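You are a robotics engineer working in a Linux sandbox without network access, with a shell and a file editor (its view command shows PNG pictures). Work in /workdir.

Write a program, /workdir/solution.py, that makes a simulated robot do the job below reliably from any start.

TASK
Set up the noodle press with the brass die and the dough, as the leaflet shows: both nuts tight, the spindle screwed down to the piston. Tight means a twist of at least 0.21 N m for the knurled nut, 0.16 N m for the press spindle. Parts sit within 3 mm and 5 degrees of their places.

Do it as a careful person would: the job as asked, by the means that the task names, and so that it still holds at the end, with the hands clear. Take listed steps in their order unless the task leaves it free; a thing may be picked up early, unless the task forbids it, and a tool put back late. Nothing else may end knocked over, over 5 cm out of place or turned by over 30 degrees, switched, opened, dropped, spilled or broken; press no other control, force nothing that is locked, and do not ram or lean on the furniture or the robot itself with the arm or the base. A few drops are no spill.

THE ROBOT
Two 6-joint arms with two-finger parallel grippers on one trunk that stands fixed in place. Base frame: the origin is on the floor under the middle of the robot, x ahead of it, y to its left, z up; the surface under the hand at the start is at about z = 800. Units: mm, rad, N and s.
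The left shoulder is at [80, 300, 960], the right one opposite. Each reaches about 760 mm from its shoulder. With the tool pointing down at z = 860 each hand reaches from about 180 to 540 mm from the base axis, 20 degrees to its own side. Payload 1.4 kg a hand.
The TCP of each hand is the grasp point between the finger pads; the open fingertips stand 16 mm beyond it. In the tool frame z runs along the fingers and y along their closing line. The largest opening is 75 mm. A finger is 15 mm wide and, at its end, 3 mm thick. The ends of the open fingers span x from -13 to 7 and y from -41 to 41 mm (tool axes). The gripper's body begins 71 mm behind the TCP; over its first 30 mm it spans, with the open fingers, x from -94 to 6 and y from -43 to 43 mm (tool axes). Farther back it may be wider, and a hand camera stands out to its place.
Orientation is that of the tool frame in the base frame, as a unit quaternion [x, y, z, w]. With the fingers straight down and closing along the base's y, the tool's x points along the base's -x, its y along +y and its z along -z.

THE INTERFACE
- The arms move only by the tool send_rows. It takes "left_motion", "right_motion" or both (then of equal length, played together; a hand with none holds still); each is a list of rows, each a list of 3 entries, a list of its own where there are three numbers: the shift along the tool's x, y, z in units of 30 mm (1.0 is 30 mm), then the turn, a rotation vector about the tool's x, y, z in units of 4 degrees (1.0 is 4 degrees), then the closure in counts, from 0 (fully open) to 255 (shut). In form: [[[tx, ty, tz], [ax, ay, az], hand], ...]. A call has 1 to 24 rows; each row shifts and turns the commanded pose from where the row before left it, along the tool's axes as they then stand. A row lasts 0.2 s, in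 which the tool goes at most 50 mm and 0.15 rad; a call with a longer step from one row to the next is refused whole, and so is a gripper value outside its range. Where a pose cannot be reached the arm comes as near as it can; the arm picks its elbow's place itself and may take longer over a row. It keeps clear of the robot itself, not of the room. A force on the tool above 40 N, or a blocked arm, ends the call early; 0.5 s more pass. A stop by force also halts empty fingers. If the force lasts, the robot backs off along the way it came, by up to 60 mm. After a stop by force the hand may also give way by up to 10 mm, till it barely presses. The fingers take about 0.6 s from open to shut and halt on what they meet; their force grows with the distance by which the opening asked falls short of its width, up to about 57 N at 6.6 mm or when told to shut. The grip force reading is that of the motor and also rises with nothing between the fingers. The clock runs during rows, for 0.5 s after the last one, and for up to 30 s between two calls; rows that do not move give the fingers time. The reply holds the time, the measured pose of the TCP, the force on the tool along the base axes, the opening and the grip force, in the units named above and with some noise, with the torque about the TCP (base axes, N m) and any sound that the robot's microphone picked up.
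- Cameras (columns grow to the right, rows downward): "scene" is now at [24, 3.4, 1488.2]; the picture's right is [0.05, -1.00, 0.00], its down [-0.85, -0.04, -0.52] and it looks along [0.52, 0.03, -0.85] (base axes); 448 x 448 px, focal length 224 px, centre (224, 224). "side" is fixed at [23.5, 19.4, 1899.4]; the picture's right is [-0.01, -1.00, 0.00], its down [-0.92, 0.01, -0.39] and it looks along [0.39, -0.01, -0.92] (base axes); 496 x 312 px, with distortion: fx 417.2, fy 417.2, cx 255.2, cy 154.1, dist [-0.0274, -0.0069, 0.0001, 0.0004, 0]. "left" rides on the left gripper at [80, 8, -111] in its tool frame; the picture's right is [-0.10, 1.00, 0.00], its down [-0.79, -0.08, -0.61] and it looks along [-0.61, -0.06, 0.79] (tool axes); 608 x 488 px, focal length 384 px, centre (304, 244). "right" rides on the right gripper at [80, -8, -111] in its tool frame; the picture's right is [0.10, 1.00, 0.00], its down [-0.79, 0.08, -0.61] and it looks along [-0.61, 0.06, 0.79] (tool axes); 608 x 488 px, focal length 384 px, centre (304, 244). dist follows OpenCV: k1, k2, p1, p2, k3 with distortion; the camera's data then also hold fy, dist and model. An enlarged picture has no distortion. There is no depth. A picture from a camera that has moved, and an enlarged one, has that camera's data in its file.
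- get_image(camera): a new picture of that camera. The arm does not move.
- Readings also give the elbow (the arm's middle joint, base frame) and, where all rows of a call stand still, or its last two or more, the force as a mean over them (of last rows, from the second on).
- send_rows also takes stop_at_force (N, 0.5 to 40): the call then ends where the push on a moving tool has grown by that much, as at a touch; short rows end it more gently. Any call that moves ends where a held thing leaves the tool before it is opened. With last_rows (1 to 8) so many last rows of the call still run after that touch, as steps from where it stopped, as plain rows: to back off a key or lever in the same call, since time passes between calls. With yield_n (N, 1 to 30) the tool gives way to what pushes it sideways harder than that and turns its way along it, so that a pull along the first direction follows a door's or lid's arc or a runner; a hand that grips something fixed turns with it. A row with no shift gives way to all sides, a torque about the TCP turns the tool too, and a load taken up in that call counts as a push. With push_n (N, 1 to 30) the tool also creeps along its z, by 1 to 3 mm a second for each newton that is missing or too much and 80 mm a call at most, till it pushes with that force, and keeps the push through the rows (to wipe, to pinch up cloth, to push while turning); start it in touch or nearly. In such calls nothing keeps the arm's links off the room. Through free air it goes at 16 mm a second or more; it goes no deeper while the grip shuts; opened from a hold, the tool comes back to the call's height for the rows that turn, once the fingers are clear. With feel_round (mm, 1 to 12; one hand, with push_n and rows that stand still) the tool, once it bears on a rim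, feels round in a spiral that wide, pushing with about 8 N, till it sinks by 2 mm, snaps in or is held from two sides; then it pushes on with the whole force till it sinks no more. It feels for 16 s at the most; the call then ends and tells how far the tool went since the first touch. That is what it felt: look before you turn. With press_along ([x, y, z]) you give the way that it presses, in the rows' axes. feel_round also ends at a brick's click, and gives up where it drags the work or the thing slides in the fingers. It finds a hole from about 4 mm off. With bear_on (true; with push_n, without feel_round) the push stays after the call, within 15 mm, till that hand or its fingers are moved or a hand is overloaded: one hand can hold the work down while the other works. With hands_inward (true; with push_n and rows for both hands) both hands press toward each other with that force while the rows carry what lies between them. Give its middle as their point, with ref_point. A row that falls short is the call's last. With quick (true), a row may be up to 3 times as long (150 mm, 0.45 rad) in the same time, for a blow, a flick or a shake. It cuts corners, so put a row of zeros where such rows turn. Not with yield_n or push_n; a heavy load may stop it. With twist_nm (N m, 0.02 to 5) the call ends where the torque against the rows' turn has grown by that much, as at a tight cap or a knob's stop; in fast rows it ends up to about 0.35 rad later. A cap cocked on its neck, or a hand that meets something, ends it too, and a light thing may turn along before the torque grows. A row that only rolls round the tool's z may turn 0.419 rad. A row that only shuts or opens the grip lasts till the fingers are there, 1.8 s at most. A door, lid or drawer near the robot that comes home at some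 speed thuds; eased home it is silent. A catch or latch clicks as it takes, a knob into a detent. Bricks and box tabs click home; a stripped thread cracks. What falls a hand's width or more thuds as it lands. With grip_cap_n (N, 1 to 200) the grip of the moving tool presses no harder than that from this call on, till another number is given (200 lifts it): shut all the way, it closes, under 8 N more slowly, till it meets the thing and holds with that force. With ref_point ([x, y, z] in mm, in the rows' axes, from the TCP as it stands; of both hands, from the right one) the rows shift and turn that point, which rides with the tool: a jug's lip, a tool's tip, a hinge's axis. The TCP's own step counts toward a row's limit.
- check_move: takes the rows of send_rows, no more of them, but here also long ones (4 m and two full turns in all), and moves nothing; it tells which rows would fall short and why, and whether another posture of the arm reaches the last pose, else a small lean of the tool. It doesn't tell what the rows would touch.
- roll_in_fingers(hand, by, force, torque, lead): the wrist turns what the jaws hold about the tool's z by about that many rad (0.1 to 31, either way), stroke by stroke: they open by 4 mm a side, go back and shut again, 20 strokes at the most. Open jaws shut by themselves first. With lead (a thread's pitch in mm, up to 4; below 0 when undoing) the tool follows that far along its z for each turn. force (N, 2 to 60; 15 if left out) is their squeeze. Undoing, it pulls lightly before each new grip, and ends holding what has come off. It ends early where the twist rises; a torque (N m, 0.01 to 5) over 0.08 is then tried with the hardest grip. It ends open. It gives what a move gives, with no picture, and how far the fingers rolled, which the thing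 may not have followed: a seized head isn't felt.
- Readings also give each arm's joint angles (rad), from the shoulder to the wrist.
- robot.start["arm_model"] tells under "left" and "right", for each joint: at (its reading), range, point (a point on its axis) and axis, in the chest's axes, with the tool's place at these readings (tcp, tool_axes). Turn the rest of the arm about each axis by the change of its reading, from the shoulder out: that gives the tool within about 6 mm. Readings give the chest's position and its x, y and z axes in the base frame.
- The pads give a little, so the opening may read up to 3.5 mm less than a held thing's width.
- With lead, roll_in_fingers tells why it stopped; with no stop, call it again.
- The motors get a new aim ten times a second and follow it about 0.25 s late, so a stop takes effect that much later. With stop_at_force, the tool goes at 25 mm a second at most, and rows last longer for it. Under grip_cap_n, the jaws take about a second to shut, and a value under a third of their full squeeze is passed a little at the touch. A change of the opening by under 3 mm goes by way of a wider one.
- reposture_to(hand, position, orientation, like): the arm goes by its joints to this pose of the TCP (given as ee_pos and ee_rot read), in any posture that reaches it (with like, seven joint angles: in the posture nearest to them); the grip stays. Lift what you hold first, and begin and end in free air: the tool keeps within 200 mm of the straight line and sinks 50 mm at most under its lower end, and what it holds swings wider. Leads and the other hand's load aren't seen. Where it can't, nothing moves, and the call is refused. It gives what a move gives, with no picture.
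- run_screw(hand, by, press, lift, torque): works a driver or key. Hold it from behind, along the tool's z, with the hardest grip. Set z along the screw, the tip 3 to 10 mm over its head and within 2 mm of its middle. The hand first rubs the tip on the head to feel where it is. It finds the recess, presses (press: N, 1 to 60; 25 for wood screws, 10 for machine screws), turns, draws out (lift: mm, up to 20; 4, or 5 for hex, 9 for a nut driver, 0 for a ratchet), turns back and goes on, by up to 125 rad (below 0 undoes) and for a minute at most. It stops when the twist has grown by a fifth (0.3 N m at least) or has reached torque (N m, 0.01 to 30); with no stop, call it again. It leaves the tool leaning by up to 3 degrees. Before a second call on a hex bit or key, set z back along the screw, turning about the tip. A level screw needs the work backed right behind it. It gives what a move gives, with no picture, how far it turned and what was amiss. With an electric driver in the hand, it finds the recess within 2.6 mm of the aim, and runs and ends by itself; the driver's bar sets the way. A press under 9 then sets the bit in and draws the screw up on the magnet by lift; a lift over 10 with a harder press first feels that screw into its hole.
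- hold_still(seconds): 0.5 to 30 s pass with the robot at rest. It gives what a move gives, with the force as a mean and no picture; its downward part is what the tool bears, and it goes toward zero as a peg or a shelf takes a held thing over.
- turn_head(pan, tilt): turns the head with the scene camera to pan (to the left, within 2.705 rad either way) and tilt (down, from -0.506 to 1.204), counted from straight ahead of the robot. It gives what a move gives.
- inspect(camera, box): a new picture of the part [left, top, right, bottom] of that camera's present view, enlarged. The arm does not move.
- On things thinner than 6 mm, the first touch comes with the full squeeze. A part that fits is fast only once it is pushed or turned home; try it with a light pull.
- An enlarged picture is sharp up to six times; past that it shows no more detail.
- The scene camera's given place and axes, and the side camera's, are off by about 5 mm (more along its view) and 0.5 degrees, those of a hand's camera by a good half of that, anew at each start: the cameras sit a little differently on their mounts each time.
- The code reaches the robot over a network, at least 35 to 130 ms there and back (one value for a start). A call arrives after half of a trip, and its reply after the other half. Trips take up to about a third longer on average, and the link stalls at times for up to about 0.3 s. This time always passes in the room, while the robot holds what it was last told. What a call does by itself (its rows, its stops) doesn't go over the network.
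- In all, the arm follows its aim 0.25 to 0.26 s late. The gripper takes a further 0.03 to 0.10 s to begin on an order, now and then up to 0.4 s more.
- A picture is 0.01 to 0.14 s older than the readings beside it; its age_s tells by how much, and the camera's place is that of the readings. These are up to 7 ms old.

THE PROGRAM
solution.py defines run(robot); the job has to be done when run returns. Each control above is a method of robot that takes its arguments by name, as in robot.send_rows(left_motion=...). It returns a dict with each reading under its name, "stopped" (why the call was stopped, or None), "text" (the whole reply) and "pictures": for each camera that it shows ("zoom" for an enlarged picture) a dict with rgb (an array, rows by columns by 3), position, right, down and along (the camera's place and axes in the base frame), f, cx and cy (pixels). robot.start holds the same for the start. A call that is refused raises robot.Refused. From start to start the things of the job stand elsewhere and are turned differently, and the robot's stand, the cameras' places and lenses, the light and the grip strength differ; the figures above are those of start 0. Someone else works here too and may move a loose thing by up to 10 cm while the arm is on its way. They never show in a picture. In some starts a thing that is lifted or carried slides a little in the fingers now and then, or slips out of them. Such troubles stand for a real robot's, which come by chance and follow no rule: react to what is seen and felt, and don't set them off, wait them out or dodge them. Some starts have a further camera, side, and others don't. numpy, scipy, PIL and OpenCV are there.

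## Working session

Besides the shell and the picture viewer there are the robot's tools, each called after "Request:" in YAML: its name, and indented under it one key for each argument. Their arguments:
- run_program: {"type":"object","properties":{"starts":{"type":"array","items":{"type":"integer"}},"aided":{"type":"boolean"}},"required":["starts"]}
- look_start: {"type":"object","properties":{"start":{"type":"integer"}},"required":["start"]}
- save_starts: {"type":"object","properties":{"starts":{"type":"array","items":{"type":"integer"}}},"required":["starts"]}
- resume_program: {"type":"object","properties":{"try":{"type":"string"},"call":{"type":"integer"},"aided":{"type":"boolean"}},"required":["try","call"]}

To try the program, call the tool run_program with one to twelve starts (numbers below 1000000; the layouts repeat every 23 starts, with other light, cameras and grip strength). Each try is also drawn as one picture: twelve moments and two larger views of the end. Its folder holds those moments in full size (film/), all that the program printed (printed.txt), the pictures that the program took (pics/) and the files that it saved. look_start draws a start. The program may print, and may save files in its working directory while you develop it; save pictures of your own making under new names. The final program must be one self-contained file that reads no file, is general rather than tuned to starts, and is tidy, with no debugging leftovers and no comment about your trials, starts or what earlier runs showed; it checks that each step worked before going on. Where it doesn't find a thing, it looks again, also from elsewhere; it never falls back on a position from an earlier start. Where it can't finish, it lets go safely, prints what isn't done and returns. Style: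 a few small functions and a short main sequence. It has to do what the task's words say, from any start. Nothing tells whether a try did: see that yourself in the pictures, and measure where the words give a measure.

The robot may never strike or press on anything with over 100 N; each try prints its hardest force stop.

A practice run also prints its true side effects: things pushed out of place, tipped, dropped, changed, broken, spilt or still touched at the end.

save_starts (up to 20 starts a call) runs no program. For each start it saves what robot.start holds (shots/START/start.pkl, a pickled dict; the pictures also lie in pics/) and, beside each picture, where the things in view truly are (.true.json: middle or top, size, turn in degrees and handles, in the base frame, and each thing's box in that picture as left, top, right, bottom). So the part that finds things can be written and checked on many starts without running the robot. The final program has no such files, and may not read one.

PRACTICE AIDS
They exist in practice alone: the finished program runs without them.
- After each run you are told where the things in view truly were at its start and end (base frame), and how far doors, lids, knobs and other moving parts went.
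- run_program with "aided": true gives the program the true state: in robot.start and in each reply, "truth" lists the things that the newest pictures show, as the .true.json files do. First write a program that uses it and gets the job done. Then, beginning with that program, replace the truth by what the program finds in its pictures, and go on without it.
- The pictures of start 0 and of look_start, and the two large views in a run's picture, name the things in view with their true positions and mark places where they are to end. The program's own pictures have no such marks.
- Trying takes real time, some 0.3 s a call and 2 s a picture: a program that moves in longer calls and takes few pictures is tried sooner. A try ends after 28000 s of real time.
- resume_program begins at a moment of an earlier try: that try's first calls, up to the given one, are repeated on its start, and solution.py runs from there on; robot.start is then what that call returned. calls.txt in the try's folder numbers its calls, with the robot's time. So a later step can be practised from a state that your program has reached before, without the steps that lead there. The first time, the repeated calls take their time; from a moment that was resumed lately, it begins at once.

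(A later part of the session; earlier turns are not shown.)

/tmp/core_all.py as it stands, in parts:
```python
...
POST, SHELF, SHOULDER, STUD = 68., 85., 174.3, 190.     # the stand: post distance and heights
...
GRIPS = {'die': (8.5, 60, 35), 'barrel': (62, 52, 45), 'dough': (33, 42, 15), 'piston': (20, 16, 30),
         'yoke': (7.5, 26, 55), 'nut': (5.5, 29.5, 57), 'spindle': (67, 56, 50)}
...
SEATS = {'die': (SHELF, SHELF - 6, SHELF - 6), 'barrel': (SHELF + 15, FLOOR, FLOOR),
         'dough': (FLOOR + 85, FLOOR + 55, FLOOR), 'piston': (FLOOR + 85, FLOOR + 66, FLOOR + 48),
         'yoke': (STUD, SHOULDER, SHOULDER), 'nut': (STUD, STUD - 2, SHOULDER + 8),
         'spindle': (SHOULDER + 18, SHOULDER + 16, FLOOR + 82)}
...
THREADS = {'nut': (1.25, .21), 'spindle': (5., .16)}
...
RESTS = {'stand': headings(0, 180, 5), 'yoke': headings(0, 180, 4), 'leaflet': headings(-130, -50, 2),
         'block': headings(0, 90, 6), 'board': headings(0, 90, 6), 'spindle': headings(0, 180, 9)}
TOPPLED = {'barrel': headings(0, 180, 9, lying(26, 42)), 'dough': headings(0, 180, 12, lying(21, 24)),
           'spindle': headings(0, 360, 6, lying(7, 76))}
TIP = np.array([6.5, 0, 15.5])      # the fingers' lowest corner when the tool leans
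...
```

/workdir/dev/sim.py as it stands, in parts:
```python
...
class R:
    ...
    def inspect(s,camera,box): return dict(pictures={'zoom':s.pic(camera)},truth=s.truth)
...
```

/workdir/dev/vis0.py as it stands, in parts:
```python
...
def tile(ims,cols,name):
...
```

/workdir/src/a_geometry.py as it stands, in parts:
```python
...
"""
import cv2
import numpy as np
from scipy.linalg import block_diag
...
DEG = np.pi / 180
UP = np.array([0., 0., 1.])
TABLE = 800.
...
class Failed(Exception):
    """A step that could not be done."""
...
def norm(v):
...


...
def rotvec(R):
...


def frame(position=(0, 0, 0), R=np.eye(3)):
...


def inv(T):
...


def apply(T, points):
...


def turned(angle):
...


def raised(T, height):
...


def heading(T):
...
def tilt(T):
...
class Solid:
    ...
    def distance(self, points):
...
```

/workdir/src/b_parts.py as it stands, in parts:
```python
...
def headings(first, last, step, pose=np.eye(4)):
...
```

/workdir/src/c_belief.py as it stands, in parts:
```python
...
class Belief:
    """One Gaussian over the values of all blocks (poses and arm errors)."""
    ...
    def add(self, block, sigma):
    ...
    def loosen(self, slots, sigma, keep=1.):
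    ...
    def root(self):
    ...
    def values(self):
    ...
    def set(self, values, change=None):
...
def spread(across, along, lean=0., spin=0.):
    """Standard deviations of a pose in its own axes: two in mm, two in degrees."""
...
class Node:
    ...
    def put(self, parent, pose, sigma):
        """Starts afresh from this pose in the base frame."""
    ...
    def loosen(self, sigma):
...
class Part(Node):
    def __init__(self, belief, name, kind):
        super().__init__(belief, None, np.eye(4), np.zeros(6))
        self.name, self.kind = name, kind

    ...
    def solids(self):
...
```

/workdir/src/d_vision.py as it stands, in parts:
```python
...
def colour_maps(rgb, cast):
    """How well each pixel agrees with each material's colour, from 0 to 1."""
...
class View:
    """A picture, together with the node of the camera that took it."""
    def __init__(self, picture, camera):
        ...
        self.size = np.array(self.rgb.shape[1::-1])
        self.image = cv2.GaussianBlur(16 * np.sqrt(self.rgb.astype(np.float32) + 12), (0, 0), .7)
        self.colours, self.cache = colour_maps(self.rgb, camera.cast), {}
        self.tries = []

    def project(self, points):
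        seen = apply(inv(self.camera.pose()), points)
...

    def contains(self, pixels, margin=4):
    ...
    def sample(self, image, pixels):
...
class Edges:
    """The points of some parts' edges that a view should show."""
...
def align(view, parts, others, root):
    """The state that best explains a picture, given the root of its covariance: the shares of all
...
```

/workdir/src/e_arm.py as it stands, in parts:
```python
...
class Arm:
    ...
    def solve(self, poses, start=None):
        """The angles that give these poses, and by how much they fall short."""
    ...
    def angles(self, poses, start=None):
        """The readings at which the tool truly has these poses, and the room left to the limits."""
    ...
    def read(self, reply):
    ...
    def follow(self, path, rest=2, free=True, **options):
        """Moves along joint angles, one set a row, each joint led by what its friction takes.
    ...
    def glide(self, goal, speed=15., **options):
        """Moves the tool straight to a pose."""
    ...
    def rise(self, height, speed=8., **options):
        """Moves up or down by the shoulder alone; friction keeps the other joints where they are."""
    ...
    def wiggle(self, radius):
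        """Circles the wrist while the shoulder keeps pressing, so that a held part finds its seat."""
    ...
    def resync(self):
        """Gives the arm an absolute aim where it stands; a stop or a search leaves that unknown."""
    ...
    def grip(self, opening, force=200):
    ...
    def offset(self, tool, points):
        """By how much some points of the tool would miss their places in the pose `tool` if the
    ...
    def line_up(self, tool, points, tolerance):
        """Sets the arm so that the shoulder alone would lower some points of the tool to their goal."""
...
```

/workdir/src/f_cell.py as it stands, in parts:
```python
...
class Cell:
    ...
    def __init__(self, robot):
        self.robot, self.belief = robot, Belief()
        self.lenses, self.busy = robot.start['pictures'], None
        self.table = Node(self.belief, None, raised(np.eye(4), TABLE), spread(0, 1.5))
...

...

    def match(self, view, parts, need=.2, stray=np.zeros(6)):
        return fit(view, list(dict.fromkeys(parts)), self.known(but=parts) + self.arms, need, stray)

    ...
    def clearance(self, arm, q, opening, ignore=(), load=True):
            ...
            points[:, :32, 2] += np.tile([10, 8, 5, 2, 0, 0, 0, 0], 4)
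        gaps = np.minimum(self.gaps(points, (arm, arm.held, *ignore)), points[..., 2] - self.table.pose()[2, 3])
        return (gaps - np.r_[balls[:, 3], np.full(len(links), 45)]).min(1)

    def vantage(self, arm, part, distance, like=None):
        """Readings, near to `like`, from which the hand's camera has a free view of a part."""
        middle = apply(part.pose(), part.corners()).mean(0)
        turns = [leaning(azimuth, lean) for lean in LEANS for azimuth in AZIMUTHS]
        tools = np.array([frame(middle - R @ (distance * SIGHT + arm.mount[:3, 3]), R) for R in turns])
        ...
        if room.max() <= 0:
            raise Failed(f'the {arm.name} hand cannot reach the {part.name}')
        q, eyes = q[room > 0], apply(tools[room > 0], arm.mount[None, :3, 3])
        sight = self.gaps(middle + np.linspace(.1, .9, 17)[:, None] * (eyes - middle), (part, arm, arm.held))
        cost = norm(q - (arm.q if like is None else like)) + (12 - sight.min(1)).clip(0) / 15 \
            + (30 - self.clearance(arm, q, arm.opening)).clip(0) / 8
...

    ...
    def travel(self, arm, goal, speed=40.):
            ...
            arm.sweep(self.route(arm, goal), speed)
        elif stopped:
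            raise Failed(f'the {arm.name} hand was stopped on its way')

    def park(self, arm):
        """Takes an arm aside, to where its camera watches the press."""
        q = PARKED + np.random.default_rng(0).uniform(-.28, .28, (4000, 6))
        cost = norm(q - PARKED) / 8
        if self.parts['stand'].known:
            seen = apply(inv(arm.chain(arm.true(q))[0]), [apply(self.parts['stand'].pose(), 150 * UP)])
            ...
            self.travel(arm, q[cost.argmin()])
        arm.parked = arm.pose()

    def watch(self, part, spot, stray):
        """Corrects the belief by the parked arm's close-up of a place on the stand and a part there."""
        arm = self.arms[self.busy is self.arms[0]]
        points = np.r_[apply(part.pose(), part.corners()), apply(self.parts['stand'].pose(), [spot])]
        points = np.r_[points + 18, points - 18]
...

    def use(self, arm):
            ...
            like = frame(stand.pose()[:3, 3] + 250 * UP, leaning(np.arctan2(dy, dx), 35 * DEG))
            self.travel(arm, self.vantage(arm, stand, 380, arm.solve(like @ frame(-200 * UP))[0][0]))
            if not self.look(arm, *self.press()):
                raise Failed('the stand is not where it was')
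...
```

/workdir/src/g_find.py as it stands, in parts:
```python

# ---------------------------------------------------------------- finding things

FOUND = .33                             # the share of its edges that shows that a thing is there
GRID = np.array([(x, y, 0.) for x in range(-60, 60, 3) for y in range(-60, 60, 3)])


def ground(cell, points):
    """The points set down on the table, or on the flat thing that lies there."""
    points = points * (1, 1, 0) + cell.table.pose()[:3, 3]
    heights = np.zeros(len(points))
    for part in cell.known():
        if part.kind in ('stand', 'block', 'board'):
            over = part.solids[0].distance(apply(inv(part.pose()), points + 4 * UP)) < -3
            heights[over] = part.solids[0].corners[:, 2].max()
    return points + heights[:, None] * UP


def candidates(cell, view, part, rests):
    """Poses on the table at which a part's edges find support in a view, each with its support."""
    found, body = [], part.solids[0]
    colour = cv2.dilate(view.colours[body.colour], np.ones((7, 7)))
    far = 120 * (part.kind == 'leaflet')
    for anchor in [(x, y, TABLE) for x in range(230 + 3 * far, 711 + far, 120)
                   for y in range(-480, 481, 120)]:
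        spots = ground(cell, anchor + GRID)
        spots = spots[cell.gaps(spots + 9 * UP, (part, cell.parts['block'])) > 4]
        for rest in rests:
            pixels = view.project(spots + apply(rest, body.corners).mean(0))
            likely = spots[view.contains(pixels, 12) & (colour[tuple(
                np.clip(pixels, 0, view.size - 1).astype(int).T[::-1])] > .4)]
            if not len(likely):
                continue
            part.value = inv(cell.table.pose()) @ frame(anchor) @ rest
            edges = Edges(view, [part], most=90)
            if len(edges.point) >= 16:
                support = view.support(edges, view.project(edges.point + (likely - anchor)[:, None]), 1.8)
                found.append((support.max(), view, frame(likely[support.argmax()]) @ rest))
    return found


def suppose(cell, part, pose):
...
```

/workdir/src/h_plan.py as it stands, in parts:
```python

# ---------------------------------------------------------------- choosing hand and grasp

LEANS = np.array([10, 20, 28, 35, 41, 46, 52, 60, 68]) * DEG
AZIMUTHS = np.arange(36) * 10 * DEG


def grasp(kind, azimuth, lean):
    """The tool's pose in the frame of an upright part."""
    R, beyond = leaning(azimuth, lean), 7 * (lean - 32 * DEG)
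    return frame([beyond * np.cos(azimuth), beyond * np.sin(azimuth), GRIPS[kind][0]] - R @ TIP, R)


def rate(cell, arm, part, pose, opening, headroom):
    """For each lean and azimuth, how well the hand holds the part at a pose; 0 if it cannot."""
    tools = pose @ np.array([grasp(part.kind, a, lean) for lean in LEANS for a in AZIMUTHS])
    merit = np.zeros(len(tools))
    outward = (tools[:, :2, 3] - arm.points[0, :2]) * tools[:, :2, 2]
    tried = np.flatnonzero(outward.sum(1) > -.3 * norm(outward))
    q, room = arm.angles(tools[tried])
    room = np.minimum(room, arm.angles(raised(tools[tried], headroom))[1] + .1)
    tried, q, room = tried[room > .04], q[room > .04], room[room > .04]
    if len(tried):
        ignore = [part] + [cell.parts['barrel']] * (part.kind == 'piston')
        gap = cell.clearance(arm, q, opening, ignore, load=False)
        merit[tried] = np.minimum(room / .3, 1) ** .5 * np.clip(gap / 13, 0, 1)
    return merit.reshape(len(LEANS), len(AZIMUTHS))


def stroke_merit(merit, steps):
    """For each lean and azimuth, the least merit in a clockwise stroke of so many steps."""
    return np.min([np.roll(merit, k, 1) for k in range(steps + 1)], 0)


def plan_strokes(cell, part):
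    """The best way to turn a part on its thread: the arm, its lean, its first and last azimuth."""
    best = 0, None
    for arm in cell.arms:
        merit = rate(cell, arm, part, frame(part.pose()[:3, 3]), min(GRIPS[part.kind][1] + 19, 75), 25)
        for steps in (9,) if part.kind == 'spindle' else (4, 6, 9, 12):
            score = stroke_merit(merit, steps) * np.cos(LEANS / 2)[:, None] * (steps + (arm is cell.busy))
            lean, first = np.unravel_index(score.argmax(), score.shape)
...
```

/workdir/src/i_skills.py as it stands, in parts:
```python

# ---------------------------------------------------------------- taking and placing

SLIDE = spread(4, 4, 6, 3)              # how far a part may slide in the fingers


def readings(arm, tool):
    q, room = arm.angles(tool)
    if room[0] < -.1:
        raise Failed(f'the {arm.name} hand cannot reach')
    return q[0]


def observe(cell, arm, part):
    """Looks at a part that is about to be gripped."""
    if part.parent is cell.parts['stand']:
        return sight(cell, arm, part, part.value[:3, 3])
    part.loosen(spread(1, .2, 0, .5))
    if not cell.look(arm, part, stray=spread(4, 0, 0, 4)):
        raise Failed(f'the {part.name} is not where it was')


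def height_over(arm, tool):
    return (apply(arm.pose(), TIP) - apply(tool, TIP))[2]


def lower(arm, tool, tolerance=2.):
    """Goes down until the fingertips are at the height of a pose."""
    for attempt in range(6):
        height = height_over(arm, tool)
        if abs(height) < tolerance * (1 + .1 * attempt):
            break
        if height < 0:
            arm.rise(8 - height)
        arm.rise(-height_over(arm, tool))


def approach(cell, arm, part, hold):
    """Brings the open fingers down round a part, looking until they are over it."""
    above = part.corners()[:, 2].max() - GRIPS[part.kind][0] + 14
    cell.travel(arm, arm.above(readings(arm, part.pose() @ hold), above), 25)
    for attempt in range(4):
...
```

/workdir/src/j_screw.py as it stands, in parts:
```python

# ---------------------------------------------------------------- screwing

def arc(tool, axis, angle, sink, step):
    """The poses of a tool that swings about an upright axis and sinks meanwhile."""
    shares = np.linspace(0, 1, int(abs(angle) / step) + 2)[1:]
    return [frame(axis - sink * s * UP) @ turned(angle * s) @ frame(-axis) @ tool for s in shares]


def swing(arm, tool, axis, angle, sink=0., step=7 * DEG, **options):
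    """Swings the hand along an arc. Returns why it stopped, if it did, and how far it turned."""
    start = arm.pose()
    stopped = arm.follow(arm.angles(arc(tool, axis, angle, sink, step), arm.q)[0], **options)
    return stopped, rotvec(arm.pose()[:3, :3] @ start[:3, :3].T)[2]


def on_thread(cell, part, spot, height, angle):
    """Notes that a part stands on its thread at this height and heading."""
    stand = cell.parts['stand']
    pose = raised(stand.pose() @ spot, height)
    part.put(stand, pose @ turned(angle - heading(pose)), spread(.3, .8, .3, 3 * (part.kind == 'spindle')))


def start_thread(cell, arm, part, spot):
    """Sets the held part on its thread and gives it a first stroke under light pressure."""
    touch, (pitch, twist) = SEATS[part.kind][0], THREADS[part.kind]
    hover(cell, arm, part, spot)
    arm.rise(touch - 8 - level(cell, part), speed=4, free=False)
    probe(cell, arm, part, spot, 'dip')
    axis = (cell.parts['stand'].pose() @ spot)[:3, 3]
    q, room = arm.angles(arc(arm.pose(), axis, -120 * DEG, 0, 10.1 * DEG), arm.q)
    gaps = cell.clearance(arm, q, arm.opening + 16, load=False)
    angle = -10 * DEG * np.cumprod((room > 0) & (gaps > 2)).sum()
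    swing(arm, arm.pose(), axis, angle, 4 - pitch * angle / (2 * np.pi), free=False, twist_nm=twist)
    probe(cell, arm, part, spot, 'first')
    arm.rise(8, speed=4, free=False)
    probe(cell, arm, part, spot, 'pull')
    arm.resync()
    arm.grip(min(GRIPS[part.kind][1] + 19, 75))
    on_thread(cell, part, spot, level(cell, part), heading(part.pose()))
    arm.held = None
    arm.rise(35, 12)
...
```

```bash
cd /workdir; python3 - <<'E'
p='src/d_vision.py';s=open(p).read()
s=s.replace("""    def project(self, points):""","""    def cut(self, points):
        \"\"\"The part of the picture round these points.\"\"\"
        pixels = self.project(points)
        low = np.clip(pixels.min(0) - 20, 0, self.size - 40).astype(int)
        high = np.clip(pixels.max(0) + 20, low + 40, self.size).astype(int)
        cx, cy = self.centre + .5 - low
        return View(dict(rgb=self.rgb[low[1]:high[1], low[0]:high[0]], f=self.f, cx=cx, cy=cy), self.camera)

    def halved(self):
        cx, cy = (self.centre + .5) / 2
        rgb = cv2.resize(self.rgb, None, fx=.5, fy=.5, interpolation=cv2.INTER_AREA)
        return View(dict(rgb=rgb, f=self.f / 2, cx=cx, cy=cy), self.camera)

    def project(self, points):""")
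s=s.replace("""        self.image = cv2.GaussianBlur(16 * np.sqrt(self.rgb.astype(np.float32) + 12), (0, 0), .7)
        self.colours, self.cache = colour_maps(self.rgb, camera.cast), {}
""","""        self.cache = {}
""")
s=s.replace("""    def cut(self, points):""","""    @cached_property
    def image(self):
        return cv2.GaussianBlur(16 * np.sqrt(self.rgb.astype(np.float32) + 12), (0, 0), .7)

    @cached_property
    def colours(self):
        return colour_maps(self.rgb, self.camera.cast)

    @cached_property
    def half(self):
        cx, cy = (self.centre + .5) / 2
        rgb = cv2.resize(self.rgb, None, fx=.5, fy=.5, interpolation=cv2.INTER_AREA)
        return View(dict(rgb=rgb, f=self.f / 2, cx=cx, cy=cy), self.camera)

    def cut(self, points):""")
a=s.index("    def halved");b=s.index("    def project")
s=s[:a]+s[b:]
open(p,'w').write(s)
p='src/a_geometry.py';s=open(p).read()
s=s.replace('"""\nimport cv2','"""\nfrom functools import cached_property\n\nimport cv2')
open(p,'w').write(s)

p='src/f_cell.py';s=open(p).read()
s=s.replace("    def match(self,",'''    def mosaic(self):
        """A sharp picture of the work area, put together from close-ups by the head."""
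        lens = self.lenses['scene']
        size = np.array(lens['rgb'].shape[1::-1])
        seen = apply(inv(self.head.pose()), [(x, y, TABLE) for x in (170, 760) for y in (-530, 530)])
        pixels = np.clip(size / 2 + lens['f'] * seen[:, :2] / seen[:, 2:], 0, size)
        side = size // 5
        count = np.ceil(np.ptp(pixels, axis=0) / side).clip(1, 5).astype(int)
        first = np.clip((pixels.min(0) + pixels.max(0) - count * side) / 2, 0, size - count * side).astype(int)
        corners = [[first + side * (i, j) for i in range(count[0])] for j in range(count[1])]
        tiles = [[self.robot.inspect(camera='scene', box=np.r_[c, c + side].tolist())['pictures']['zoom']
                  for c in row] for row in corners]
        rgb = np.vstack([np.hstack([tile['rgb'] for tile in row]) for row in tiles])
        return View(dict(tiles[0][0], rgb=rgb), self.head)

    def match(self,''')
a=s.index("    def vantage(");b=s.index("        turns = [leaning")
s=s[:a]+'''    def vantage(self, arm, middle, distance, like=None, ignore=()):
        """Readings, near to `like`, from which the hand's camera has a free view of a point."""
'''+s[b:]
s=s.replace("""            raise Failed(f'the {arm.name} hand cannot reach the {part.name}')""","""            raise Failed(f'the {arm.name} hand cannot reach')""")
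s=s.replace("(part, arm, arm.held))\n        cost","(arm, arm.held, *ignore))\n        cost")
s=s.replace("""            self.travel(arm, self.vantage(arm, stand, 380, arm.solve(like @ frame(-200 * UP))[0][0]))
            if not self.look(arm, *self.press()):""","""            like = arm.solve(like @ frame(-200 * UP))[0][0]
            self.travel(arm, self.vantage(arm, stand.middle(), 380, like, self.press()))
            if not self.look(arm, *self.press()):""")
s=s.replace("def watch(self, part, spot, stray):","def watch(self, part, place, stray):").replace("points = np.r_[apply(part.pose(), part.corners()), apply(self.parts['stand'].pose(), [spot])]","points = np.r_[apply(part.pose(), part.corners()), [place]]")
s=s.replace("close-up of a place on the stand and a part there","close-up of a part and its place on the stand")
s=s.replace("""        arm.parked = arm.pose()

""","""        arm.parked = arm.pose()
        if self.busy is arm:
            self.busy = None

""")
open(p,'w').write(s)
p='src/c_belief.py';s=open(p).read()
s=s.rstrip('\n')+'''

    def middle(self):
        return apply(self.pose(), (self.corners().min(0) + self.corners().max(0)) / 2)
'''
open(p,'w').write(s)

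p='src/e_arm.py';s=open(p).read()
s=s.replace("""            if stopped:
                self.resync()
                return stopped
""","""            if stopped:
                self.resync()
            if self.held and self.closure == 255 and self.opening < 6:
                part, self.held, self.held.parent = self.held, None, None
                raise Failed(f'the {part.name} slipped out')
            if stopped:
                return stopped
""")
s=s.replace("part, self.held, self.held.parent = self.held, None, None\n","part, self.held = self.held, None\n                part.parent = None\n")
open(p,'w').write(s)

open('src/g_find.py','w').write('''

# ---------------------------------------------------------------- finding things

FOUND = .33                             # the share of its edges that shows that a thing is there
SEARCH_ORDER = ('stand', 'leaflet', 'block', 'spindle', 'yoke', 'die', 'board', 'piston', 'nut', 'second nut',
                'barrel', 'spare die', 'dough')


def ground(cell, points):
    """The points set down on the table, or on the flat thing that lies there."""
    points = points * (1, 1, 0) + cell.table.pose()[:3, 3]
    heights = np.zeros(len(points))
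    for part in cell.known():
        if part.kind in ('stand', 'block', 'board'):
            over = part.solids[0].distance(apply(inv(part.pose()), points + 4 * UP)) < -3
            heights[over] = part.solids[0].corners[:, 2].max()
    return points + heights[:, None] * UP


def candidates(cell, view, part, rests):
    """Poses on the table at which a part's edges find support in a view, the best first."""
    body, large = part.solids[0], part.kind == 'leaflet'
    steps = np.arange(-60, 60, 8 if large else 3)
    spots = np.array([(x, y, 0) for x in (np.arange(590, 951, 120) if large else np.arange(230, 711, 120))
                      for y in range(-480, 481, 120)])[:, None] + [(x, y, 0.) for x in steps for y in steps]
    colour = cv2.dilate(view.colours[body.colour], np.ones((7, 7)))
    part.parent, found = None, []
    for patch in [ground(cell, patch) for patch in spots]:
        anchor = patch.mean(0)
        patch = patch[cell.gaps(patch + 9 * UP, [cell.parts['block']] * (part.kind == 'spindle')) > 4]
        for rest in rests if len(patch) else ():
            pixels = view.project(patch + apply(rest, body.corners).mean(0))
            likely = patch[view.contains(pixels, 12) & (view.sample(colour, pixels[None])[0] > .4)]
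            if len(likely):
                model = Part(Belief(), part.name, part.kind)
                model.value = frame(anchor) @ rest
                edges = Edges(view, [model], most=70)
                if len(edges.point) >= 16:
                    support = view.support(edges, view.project(edges.point + (likely - anchor)[:, None]), 1.8)
                    found.append((support.max(), frame(likely[support.argmax()]) @ rest))
    return [pose for _, pose in sorted(found, key=lambda item: -item[0])]


def suppose(cell, part, pose):
    """Takes a part to rest near this pose."""
    sigma = spread(3, 0, 2 * (part.kind == 'spindle'), 4 * (part.kind in RESTS))
    part.put(cell.table, pose, sigma if tilt(pose) < 1 else np.array([3, .5, 3, 0, 6 * DEG, 0]))


def close_up(view, part):
    return view.cut(apply(part.pose(), part.corners()))


def search(cell, view, part, rests):
    """Looks for a part all over the table. Returns the best match's share of edges and its pose."""
    tried = [(0., frame())]
    for pose in candidates(cell, view.half if view.f > 700 else view, part, rests):
        if len(tried) < 6 and all(norm(pose[:3, 3] - other[:3, 3]) > 15 for _, other in tried):
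            suppose(cell, part, pose)
            others = cell.known(but=[part]) + cell.arms
            tried.append((align(close_up(view, part), [part], others, cell.belief.root())[1], pose))
    return max(tried, key=lambda item: item[0])


def locate(cell, view, part):
    """Finds a part in a view: where it was, else upright anywhere, else toppled."""
    if part.known and cell.match(close_up(view, part), [part], max(FOUND, .7 * part.share)):
        return True
    share, pose = search(cell, view, part, RESTS.get(part.kind, [frame()]))
    if part.kind in TOPPLED and share < .6:
        share, pose = max((share, pose), search(cell, view, part, TOPPLED[part.kind]), key=lambda item: item[0])
    suppose(cell, part, pose)
    part.share = share
    if share < FOUND or not cell.match(close_up(view, part), [part]):
        part.parent = None
    return part.known


def survey(cell):
    """With both arms aside, finds all that is on the table."""
    for arm in cell.arms:
        cell.park(arm)
    view = cell.mosaic()
    for name in SEARCH_ORDER:
        part = cell.parts[name]
        if part.parent in (None, cell.table) and part.kind not in cell.absent:
            if not locate(cell, cell.view() if name == 'leaflet' else view, part) and part.kind not in SEATS:
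                cell.absent.add(part.kind)
    cell.absent.discard('stand')
    if not cell.parts['stand'].known:
        raise Failed('the stand cannot be found')


def look_around(cell, part):
    """Looks for a part with the hands' cameras, which see what is hidden from the head."""
    stand = cell.parts['stand'].pose()[:3, 3]
    for arm in cell.arms:
        cell.use(arm)
        for point in (stand * (1.25, 1.25, 1), np.array([380, 330 * arm.side, TABLE])):
            cell.travel(arm, cell.vantage(arm, point, 340))
            if locate(cell, cell.view(arm), part):
                return
    raise Failed(f'the {part.name} cannot be found')
''')
s=open('src/c_belief.py').read().replace("self.name, self.kind = name, kind","self.name, self.kind, self.share = name, kind, 0.");open('src/c_belief.py','w').write(s)
s=open('src/f_cell.py').read().replace("self.lenses, self.busy = robot.start['pictures'], None","self.lenses, self.busy, self.absent = robot.start['pictures'], None, set()");open('src/f_cell.py','w').write(s)

open('src/h_plan.py','w').write('''

# ---------------------------------------------------------------- choosing hand and grasp

LEANS = np.array([10, 20, 28, 35, 41, 46, 52, 60, 68]) * DEG
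AZIMUTHS = np.arange(36) * 10 * DEG

Move = namedtuple('Move', 'merit arm hold goal')


def grasp(kind, azimuth, lean):
    """The tool's pose in the frame of a part."""
    R, beyond = leaning(azimuth, lean), 7 * (lean - 32 * DEG)
    return frame([beyond * np.cos(azimuth), beyond * np.sin(azimuth), GRIPS[kind][0]] - R @ TIP, R)


def rate(cell, arm, part, pose, gap, headroom):
    """For each lean and azimuth, how well the hand holds the part at a pose; 0 if it cannot.
    The fingers need `gap` more than the part's width, and the hand `headroom` above."""
    tools = pose @ np.array([grasp(part.kind, a, lean) for lean in LEANS for a in AZIMUTHS])
    merit = np.zeros(len(tools))
    outward = (tools[:, :2, 3] - arm.points[0, :2]) * tools[:, :2, 2]
    wanted = outward.sum(1) > -.3 * norm(outward) if tilt(pose) < 1 else abs(tools[:, 2, 1]) < .1
    tried = np.flatnonzero(wanted & (tools[:, 2, 2] < 0))
    q, room = arm.angles(tools[tried])
    room = np.minimum(room, arm.angles(raised(tools[tried], headroom))[1] + .1)
    tried, q, room = tried[room > .04], q[room > .04], room[room > .04]
    if len(tried):
        ignore = [part] + [cell.parts['barrel']] * (part.kind == 'piston')
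        clear = cell.clearance(arm, q, min(GRIPS[part.kind][1] + gap, 75), ignore, load=False)
        merit[tried] = np.minimum(room / .3, 1) ** .5 * np.clip(clear / 13, 0, 1)
    return merit.reshape(len(LEANS), len(AZIMUTHS))


def stroke_merit(merit, steps):
    """For each lean and azimuth, the least merit in a clockwise stroke of so many steps."""
    return np.min([np.roll(merit, k, 1) for k in range(steps + 1)], 0)


def plan_strokes(cell, part):
    """The best way to turn a part on its thread: the arm, its lean, its first and last azimuth."""
    best = 0, None
    for arm in cell.arms:
        merit = rate(cell, arm, part, frame(part.pose()[:3, 3]), 19, 25)
        for steps in (9,) if part.kind == 'spindle' else (4, 6, 9, 12):
            score = stroke_merit(merit, steps) * np.cos(LEANS / 2)[:, None] * (steps + (arm is cell.busy))
            lean, first = np.unravel_index(score.argmax(), score.shape)
            if score.max() > best[0]:
                best = score.max(), (arm, LEANS[lean], AZIMUTHS[first], AZIMUTHS[first] - AZIMUTHS[steps])
    if not best[1]:
        raise Failed(f'no hand can turn the {part.name}')
    return best[1]


def pair(part, takes, gives, goal, seated):
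    """The best move with one grasp, given each arm's merits at both ends. The goal is turned to suit it."""
    steps, best = np.arange(len(AZIMUTHS)), Move(0, None, None, None)
    allowed = np.ones((len(steps), len(steps)))
    if part.kind == 'yoke':                                 # best crosswise, with both studs in view
        allowed *= ((steps[:, None] - steps) % 18 == 0) * (1 - .5 * seated * (1 - abs(np.sin(AZIMUTHS))))
    if part.kind == 'spindle':
        allowed *= (steps[:, None] % 9 == 0) * (1 - .3 * (steps[:, None] % 18 == 0))
    for (arm, take), give in zip(takes.items(), gives.values()):
        if part.kind in THREADS and seated:
            give = np.max([stroke_merit(give, count) * (count / 12) ** .5 for count in (4, 6, 9, 12)], 0)
        merit = take[:, :, None] * give[:, None] * allowed * np.cos(LEANS / 2)[:, None, None]
        lean, a, b = np.unravel_index(merit.argmax(), merit.shape)
        if merit.max() > best.merit:
            best = Move(merit.max(), arm, grasp(part.kind, AZIMUTHS[a], LEANS[lean]),
                        goal @ turned(AZIMUTHS[b] - AZIMUTHS[a]))
    return best


def free_spots(cell, part):
    """Some places on the table with room for a part, apart from one another."""
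    spots = np.array([(x, y, cell.table.pose()[2, 3]) for x in range(260, 541, 20) for y in range(-280, 281, 20)])
    room = cell.gaps(spots + 5 * UP, [part]) - norm(part.corners()[:, :2]).max().clip(max=45) \\
        - norm(spots[:, :2] - (380, 0)) / 30
    found = []
    while room.max() > 0 and len(found) < 8:
        found.append(spots[room.argmax()])
        room[norm(spots - found[-1]) < 80] = 0
    return found


def plan_moves(cell, part, goal):
    """One move that takes a part to its goal or, where that is awkward, two by way of the table."""
    def merits(pose, gap=16, headroom=25):
        return {arm: rate(cell, arm, part, pose, gap, headroom) for arm in cell.arms}

    takes, gives = merits(part.pose(), 30, 40), merits(goal)
    best = [pair(part, takes, gives, goal, True)]
    if best[0].merit < .35 and part.kind != 'spindle':
        for spot in free_spots(cell, part):
            for pose in headings(0, 180, 45 if part.kind == 'yoke' else 180):
                pose = frame(spot) @ pose
                if cell.gaps(apply(pose, part.corners()), [part]).min() > 15:
                    there = merits(pose, 30, 40)
                    moves = [pair(part, takes, there, pose, False), pair(part, there, gives, goal, True)]
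                    if .8 * min(move.merit for move in moves) > min(move.merit for move in best) * .8 ** (len(best) - 1):
                        best = moves
    if not best[0].merit:
        raise Failed(f'no hand can bring the {part.name}')
    return best
''')
s=open('src/a_geometry.py').read().replace("from functools","from collections import namedtuple\nfrom functools");open('src/a_geometry.py','w').write(s)

open('src/i_skills.py','w').write('''

# ---------------------------------------------------------------- taking and placing

SLIDE = spread(4, 4, 6, 3)              # how far a part may slide in the fingers


class Seat:
    """A part's place on the stand."""

    def __init__(self, stand, kind, x=0.):
        self.stand, self.spot = stand, frame((x, 0, 0))
        self.touch, self.release, self.rest = SEATS[kind]

    def pose(self, height):
        return raised(self.stand.pose() @ self.spot, height)

    def level(self, part):
        return part.pose()[2, 3] - self.stand.pose()[2, 3]


def readings(arm, tool):
    q, room = arm.angles(tool)
    if room[0] < -.1:
        raise Failed(f'the {arm.name} hand cannot reach')
    return q[0]


def open_round(arm, part, gap):
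    arm.grip(min(GRIPS[part.kind][1] + gap, 75))


def sight(cell, arm, part, place):
    """Looks at a part and its place on the stand, from the hand and from the side."""
    if not any([cell.look(arm, part, *cell.press(), stray=SLIDE), cell.watch(part, place, SLIDE)]):
        raise Failed(f'the {part.name} or the stand is not where it was')


def observe(cell, arm, part):
    """Looks at a part that is about to be gripped."""
    if part.parent is cell.parts['stand']:
        return sight(cell, arm, part, part.middle())
    upright = tilt(part.pose()) < 1
    part.loosen(spread(1, .2, 0, .5) if upright else np.array([1, .2, 1, 0, DEG, 0]))
    if not cell.look(arm, part, stray=spread(4, 0, 0, 4) if upright else SLIDE):
        raise Failed(f'the {part.name} is not where it was')


def lower(arm, tool, tolerance=2.):
    """Brings the fingertips to the height that they have in a pose."""
    for attempt in range(6):
        height = (apply(arm.pose(), TIP) - apply(tool, TIP))[2]
        if abs(height) < tolerance * (1 + .1 * attempt):
            break
        arm.rise(-height if height > 0 else 8 - height)


def approach(cell, arm, part, hold):
    """Brings the open fingers down round a part, looking until they are over it."""
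    above = apply(part.pose(), part.corners())[:, 2].max() - apply(part.pose() @ hold, TIP)[2] + 14
    cell.travel(arm, arm.above(readings(arm, part.pose() @ hold), above), 25)
    for attempt in range(4):
        observe(cell, arm, part)
        if arm.offset(part.pose() @ hold, [TIP])[0] < 1.8 + .4 * attempt:
            break
        arm.line_up(part.pose() @ hold, [TIP], 1.5)
    lower(arm, part.pose() @ hold)


def take(cell, arm, part, hold):
    """Picks a part up with the given grasp."""
    _, width, force = GRIPS[part.kind]
    if part.kind == 'spindle' and abs(hold[0, 1]) < .5:
        width = 16
    cell.use(arm)
    open_round(arm, part, 30)
    cell.travel(arm, cell.vantage(arm, part.middle(), 230, readings(arm, part.pose() @ hold), [part]))
    observe(cell, arm, part)
    approach(cell, arm, part, hold)
    for opening in (width + 3.5, width - 1.5, 0):       # a quick close could tip the part over
        arm.grip(opening, force)
    if not -5 < arm.opening - width < 3:
        raise Failed(f'the grip on the {part.name} missed')
    seen = inv(arm.pose()) @ part.pose()
    seen[1, 3] = 0
    part.put(arm, arm.pose() @ seen, spread(1.5, 1, 2, 2 * (part.kind in RESTS)))
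    arm.held = part
    arm.glide(raised(arm.pose(), 55 if part.kind == 'spindle' else 30), 10)
    if not cell.look(arm, part, stray=SLIDE) and not cell.look(arm, part, stray=3 * SLIDE):
        raise Failed(f'the {part.name} sits badly in the hand')


def set_down(cell, arm, pose):
    """Puts the held part down on the table."""
    part = arm.held
    cell.travel(arm, arm.above(readings(arm, pose @ inv(part.value)), 20), 25)
    cell.look(arm, part, stray=SLIDE)
    arm.glide(raised(pose @ inv(part.value), 12))
    arm.rise(pose[2, 3] - part.pose()[2, 3] - 3, speed=4, free=False)
    open_round(arm, part, 25)
    suppose(cell, part, frame((*part.pose()[:2, 3], pose[2, 3]), pose[:3, :3]))
    arm.held = None
    arm.glide(raised(arm.pose(), 45))


def put_aside(cell, arm):
    """Sets the held part down wherever there is room for it and the hand."""
    part = arm.held
    rests = TOPPLED['spindle'][::3] if part.kind == 'spindle' else headings(0, 360, 20)
    if part.kind in ('barrel', 'dough'):
        rests += headings(0, 360, 30, TOPPLED[part.kind][0] @ turned(np.pi / 2 - heading(inv(part.value))))
    poses = np.array([frame(spot) @ rest for spot in free_spots(cell, part) for rest in rests])
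    q, room = arm.angles(poses @ inv(part.value))
    merit = np.minimum(cell.clearance(arm, q, arm.opening + 25, load=False), 50 * room).clip(max=12)
    merit = np.minimum(merit, cell.gaps(apply(poses, part.corners()), [part]).min(1)) + poses[:, 2, 2]
    set_down(cell, arm, poses[merit.argmax()])


def hover(cell, arm, part, seat):
    """Brings the held part just over its place."""
    holes = [(-POST, 0, 0), (POST, 0, 0), (0, 16, 0)] if part.kind == 'yoke' else [(0, 0, 0)]

    def tool():
        return seat.pose(seat.touch) @ inv(part.value)

    for height in (40, 11) if norm(arm.pose()[:3, 3] - tool()[:3, 3]) > 30 else (11,):
        cell.travel(arm, arm.above(readings(arm, tool()), height), height)
        part.loosen(spread(1, 1, 1.5, 1))
        sight(cell, arm, part, seat.pose(seat.touch)[:3, 3])
    for attempt in range(4):
        if arm.offset(tool(), apply(part.value, holes))[0] < .8 + .15 * attempt:
            break
        arm.line_up(tool(), apply(part.value, holes), .6)
        sight(cell, arm, part, seat.pose(seat.touch)[:3, 3])


def highest(part, seat):
    """The level of the higher side of a part's foot."""
    foot = part.corners()[part.corners()[:, 2] < .1]
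    return seat.level(part) + (foot @ part.pose()[2, :3]).max()


def insert(cell, arm, part, seat):
    """Puts the held part into its place and lets go."""
    depth = min(seat.touch - seat.release, 6)
    for _ in range(3):
        hover(cell, arm, part, seat)
        arm.rise(seat.touch - depth - 3 - seat.level(part), speed=4, free=False)
        for radius in (2, 5, 8):
            if seat.level(part) > seat.touch - .6 * depth:
                arm.wiggle(radius)
        part.loosen(spread(.7, .7, 1.5, .5))
        sight(cell, arm, part, seat.pose(seat.touch)[:3, 3])
        if highest(part, seat) < seat.touch - depth / 3:
            break
        arm.rise(14)
    else:
        raise Failed(f'the {part.name} does not go in')
    if seat.level(part) > seat.release + 2:
        arm.rise(seat.release - seat.level(part), speed=6, free=False)
    open_round(arm, part, 16)
    part.put(seat.stand, seat.pose(seat.rest), spread(1, 1, 1, 1))
    arm.held = None
    arm.rise(35, 12)


def check_seat(cell, arm, part, seat):
    """Sees whether a part that was let go has come to rest in its place."""
    if part.kind in ('dough', 'piston'):                # these must have sunk out of sight from the side
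        stuck = raised(part.pose(), seat.release - seat.rest)
        rested, before = part.pose(), cell.belief.values()
        part.put(seat.stand, stuck, spread(1, 5, 3))
        if cell.match(cell.view(arm), [part], FOUND + .15) and seat.level(part) > seat.rest + 8:
            raise Failed(f'the {part.name} is stuck')
        cell.belief.set(before)
        return part.put(seat.stand, rested, spread(1, 1, 1))
    sight(cell, arm, part, seat.pose(seat.touch)[:3, 3])
    if highest(part, seat) > seat.rest + 3 or norm(part.pose()[:2, 3] - seat.pose(0)[:2, 3]) > 3.5:
        raise Failed(f'the {part.name} is not seated')
''')

open('src/j_screw.py','w').write('''

# ---------------------------------------------------------------- screwing

STROKE_TWIST = .3                       # ends a stroke, N m
MARGIN = .27                            # the twist read must pass the tight one by this: the joints rub


def arc(tool, axis, angle, sink=0., step=7 * DEG):
    """The poses of a tool that swings about an upright axis and sinks meanwhile."""
    shares = np.linspace(0, 1, int(abs(angle) / step) + 2)[1:]
    return [frame(axis - sink * s * UP) @ turned(angle * s) @ frame(-axis) @ tool for s in shares]


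def swing(arm, poses, **options):
    """Swings the hand along an arc. Returns why it stopped, if it did, and how far it turned."""
    start = arm.pose()
    stopped = arm.follow(arm.angles(poses, arm.q)[0], **options)
    return stopped, rotvec(arm.pose()[:3, :3] @ start[:3, :3].T)[2]


def note_on_thread(part, seat, level, angle):
    """Notes that a part stands on its thread at this level and heading."""
    pose, spindle = seat.pose(level), part.kind == 'spindle'
    part.put(seat.stand, pose @ turned(angle - heading(pose)), spread(.4, .8, .3 + spindle, 3 * spindle))


def start_thread(cell, arm, part, seat):
    """Sets the held part on its thread, turns it under light pressure until a pull shows that it
    has taken, and lets go."""
    for attempt in range(4):
        hover(cell, arm, part, seat)
        arm.rise(seat.touch - 8 - seat.level(part), speed=4, free=False)
        if attempt:
            arm.wiggle(2 * attempt)
        axis = seat.pose(0)[:3, 3]
        q, room = arm.angles(arc(arm.pose(), axis, -120 * DEG, step=10.1 * DEG), arm.q)
        free = (room > 0) & (cell.clearance(arm, q, arm.opening + 16, load=False) > 2)
        angle = -10 * DEG * max(np.cumprod(free).sum(), 3)
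        swing(arm, arc(arm.pose(), axis, angle, sink=5), free=False, twist_nm=STROKE_TWIST)
        arm.rise(9, speed=4, free=False)
        part.loosen(spread(.7, 1.5, 1.5, .5))
        sight(cell, arm, part, seat.pose(seat.touch)[:3, 3])
        if seat.level(part) < seat.touch + 3:
            arm.resync()
            open_round(arm, part, 19)
            note_on_thread(part, seat, seat.level(part), heading(part.pose()))
            arm.held = None
            arm.rise(35, 12)
            return sight(cell, arm, part, part.middle())
    raise Failed(f'the {part.name} does not take on its thread')


def strain(arm, axis, target, span):
    """Turns on in small steps until the twist read about the axis reaches the target.
    Returns the highest twist and how far the hand turned."""
    start, peak = arm.pose(), 0.
    for pose in arc(start, axis, -span, step=1.5 * DEG):
        swing(arm, [pose], free=False)
        peak = max(peak, (arm.torque + np.cross(arm.pose()[:3, 3] - axis, arm.force) / 1000)[2])
        if peak >= target:
            break
    angle = rotvec(arm.pose()[:3, :3] @ start[:3, :3].T)[2]
    arm.resync()
    return peak, angle


def tighten(cell, part, seat):
    """Turns a part down its thread, stroke by stroke, until it is measured to be tight."""
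    (pitch, tight), nut = THREADS[part.kind], part.kind == 'nut'
    arm, lean, first, last = plan_strokes(cell, part)

    def azimuth():                      # the spindle's handle is gripped squarely, lengthwise or across
        return first if nut else first + 10 * DEG - (first + 10 * DEG - heading(part.pose())) % (np.pi / 2)

    def tool(angle):
        return seat.pose(seat.level(part)) @ turned(angle - heading(seat.pose(0))) @ grasp(part.kind, angle * 0, lean)

    cell.use(arm)
    open_round(arm, part, 19)
    approach(cell, arm, part, inv(part.pose()) @ tool(azimuth()))
    levels, stopped, peaks = [], None, []
    while len(levels) < 5 or levels[-5] - levels[-1] > pitch / 5 or len(peaks) in (1, 2):
        start, axis, left = azimuth(), seat.pose(0)[:3, 3], seat.level(part) - seat.rest
        levels.append(left)
        arm.grip(0, GRIPS[part.kind][2])
        if arm.opening < 10:
            raise Failed(f'the grip on the {part.name} missed')
        if left < (1.2 if nut else 3) and (stopped or peaks or left < -pitch / 2):
            peak, angle = strain(arm, axis, tight + MARGIN, (40 if nut else 12) * DEG)
            peaks.append(peak)
        else:
            poses = arc(tool(start), axis, last - start, pitch * (start - last) / (2 * np.pi),
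                        (3.5 if left < .2 + pitch / 3 else 7) * DEG)
            stopped, angle = swing(arm, poses, free=False, twist_nm=STROKE_TWIST)
        open_round(arm, part, 19)
        if peaks and peaks[-1] >= tight + MARGIN * (1 if len(peaks) < 3 else .6):
            return arm.rise(35, 12)
        note_on_thread(part, seat, seat.level(part) + pitch * angle / (2 * np.pi), heading(part.pose()) + angle)
        swing(arm, arc(tool(start + angle), axis, azimuth() - start - angle))
        sight(cell, arm, part, part.middle())
        lower(arm, tool(azimuth()), 3)
    raise Failed(f'the {part.name} does not get tight')
''')
s=open('src/j_screw.py').read().replace("""        return seat.pose(seat.level(part)) @ turned(angle - heading(seat.pose(0))) @ grasp(part.kind, angle * 0, lean)""","""        return frame(seat.pose(seat.level(part))[:3, 3]) @ grasp(part.kind, angle, lean)""");open('src/j_screw.py','w').write(s)

open('src/k_job.py','w').write('''

# ---------------------------------------------------------------- the job

STEPS = ('die', 'barrel', 'dough', 'piston', 'yoke', 'nut', 'second nut', 'spindle')


def seat_of(cell, part):
    """A part's place; the nuts take the studs as they lie, left and right."""
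    stand = cell.parts['stand']
    if part.kind != 'nut':
        return Seat(stand, part.kind)
    other = cell.parts['second nut' if part.name == 'nut' else 'nut']
    if part.parent is stand:
        side = part.value[0, 3]
    elif other.parent is stand:
        side = -other.value[0, 3]
    else:
        side = stand.pose()[1, 0] * (part.pose()[1, 3] - (other if other.known else stand).pose()[1, 3])
    return Seat(stand, 'nut', np.copysign(POST, side))


def fetch(cell, part):
    """Finds a part and picks it up so that it can go to its seat. Returns the arm and the seat."""
    if not part.known:
        look_around(cell, part)
    seat = seat_of(cell, part)
    move, *later = plan_moves(cell, part, seat.pose(seat.release))
    if later:
        take(cell, move.arm, part, move.hold)
        set_down(cell, move.arm, move.goal)
        move = plan_moves(cell, part, seat.pose(seat.release))[0]
        if move.goal[2, 3] < TABLE + 50:
            raise Failed(f'the {part.name} lies awkwardly')
    take(cell, move.arm, part, move.hold)
    seat.spot = inv(seat.stand.pose()) @ raised(move.goal, -seat.release)
    return move.arm, seat


def install(cell, part):
    survey(cell)
    if part.kind not in THREADS:
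        arm, seat = fetch(cell, part)
        insert(cell, arm, part, seat)
        return check_seat(cell, arm, part, seat)
    if part.parent is not cell.parts['stand'] or not confirm_on_stand(cell, part):
        arm, seat = fetch(cell, part)
        start_thread(cell, arm, part, seat)
    tighten(cell, part, seat_of(cell, part))


def confirm_on_stand(cell, part):
    """Checks from both sides that a part is still on the stand; if not, looks for it on the table."""
    corners = apply(part.pose(), part.corners())
    views = (cell.view(arm, np.r_[corners - 20, corners + 20]) for arm in cell.arms)
    if any(cell.match(view, [part, *cell.press()], stray=SLIDE) >= SEEN for view in views):
        return True
    part.parent = None
    survey(cell)
    return False


def clear_hands(cell):
    """Sets down what a hand holds, opens it and takes it aside."""
    for arm in cell.arms:
        if arm.held:
            arm.rise(25)
            put_aside(cell, arm)
        elif arm is cell.busy:
            arm.grip(min(arm.opening + 30, 75))
            arm.rise(40)
        cell.park(arm)


def persist(cell, step):
    """Tries a step several times; tells whether it was done."""
    for _ in range(6):
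        try:
            step()
            return True
        except (Failed, cell.robot.Refused) as trouble:
            print('trouble:', trouble)
            try:
                clear_hands(cell)
            except (Failed, cell.robot.Refused) as more:
                print('trouble:', more)
    return False


def run(robot):
    cell = Cell(robot)
    for arm in cell.arms:
        arm.resync()
        arm.glide(frame((400, 300 * arm.side, 1050), leaning(0, 25 * DEG)), 40)
    for done, name in enumerate(STEPS):
        if not persist(cell, lambda: install(cell, cell.parts[name])):
            print('not done:', ', '.join(STEPS[done:]))
            break
    persist(cell, lambda: clear_hands(cell))
''')
E
cat > dev/p2.py <<'E'
from p1 import *
E
cat dev/p1.py
```

```text
from lib import *
import json
def world(s):
    st=pickle.load(open(f'/workdir/shots/{s}/start.pkl','rb'));rb=Fake(st);rb.turn_head=lambda **k:1;rb.get_image=lambda camera:st
    cell=Cell(rb);th={}
    for f in glob.glob(f'/workdir/shots/{s}/pics/*.true.json'):
        for t in json.load(open(f))['things']: th[t['name'],tuple(t['centre'])]=t
    _ST['truth']=list(th.values());cell.view=lambda:0;from_truth(cell);return cell
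if __name__=='__main__':
  for s in range(20):
    cell=world(s);S=cell.parts['stand'].pose();out=[];t=time.time()
    for n in ('die','barrel','dough','piston','yoke','nut','second nut','spindle'):
        p=cell.parts[n]
        if not p.known: continue
        xs=(0,) if p.kind!='nut' else (-POST,POST) if n=='nut' else (-x,)
        ps=[(plan_move(cell,p,p.pose(),S@frame((x,0,SEATS[p.kind][1])),p.kind in('nut','spindle')),x) for x in xs]
        (m,arm,g,goal),x=max(ps,key=lambda a:a[0][0])
        out.append('%s %s'%(n[:3],'%.2f%s%d'%(m,arm.name[0],round(180-tilt(g)/DEG)) if arm else '----'))
        p.put(cell.parts['stand'],S@frame((x,0,SEATS[p.kind][2])),np.zeros(6))
    print(s,*out,'%.0fs'%(time.time()-t),sep=' | ')
```

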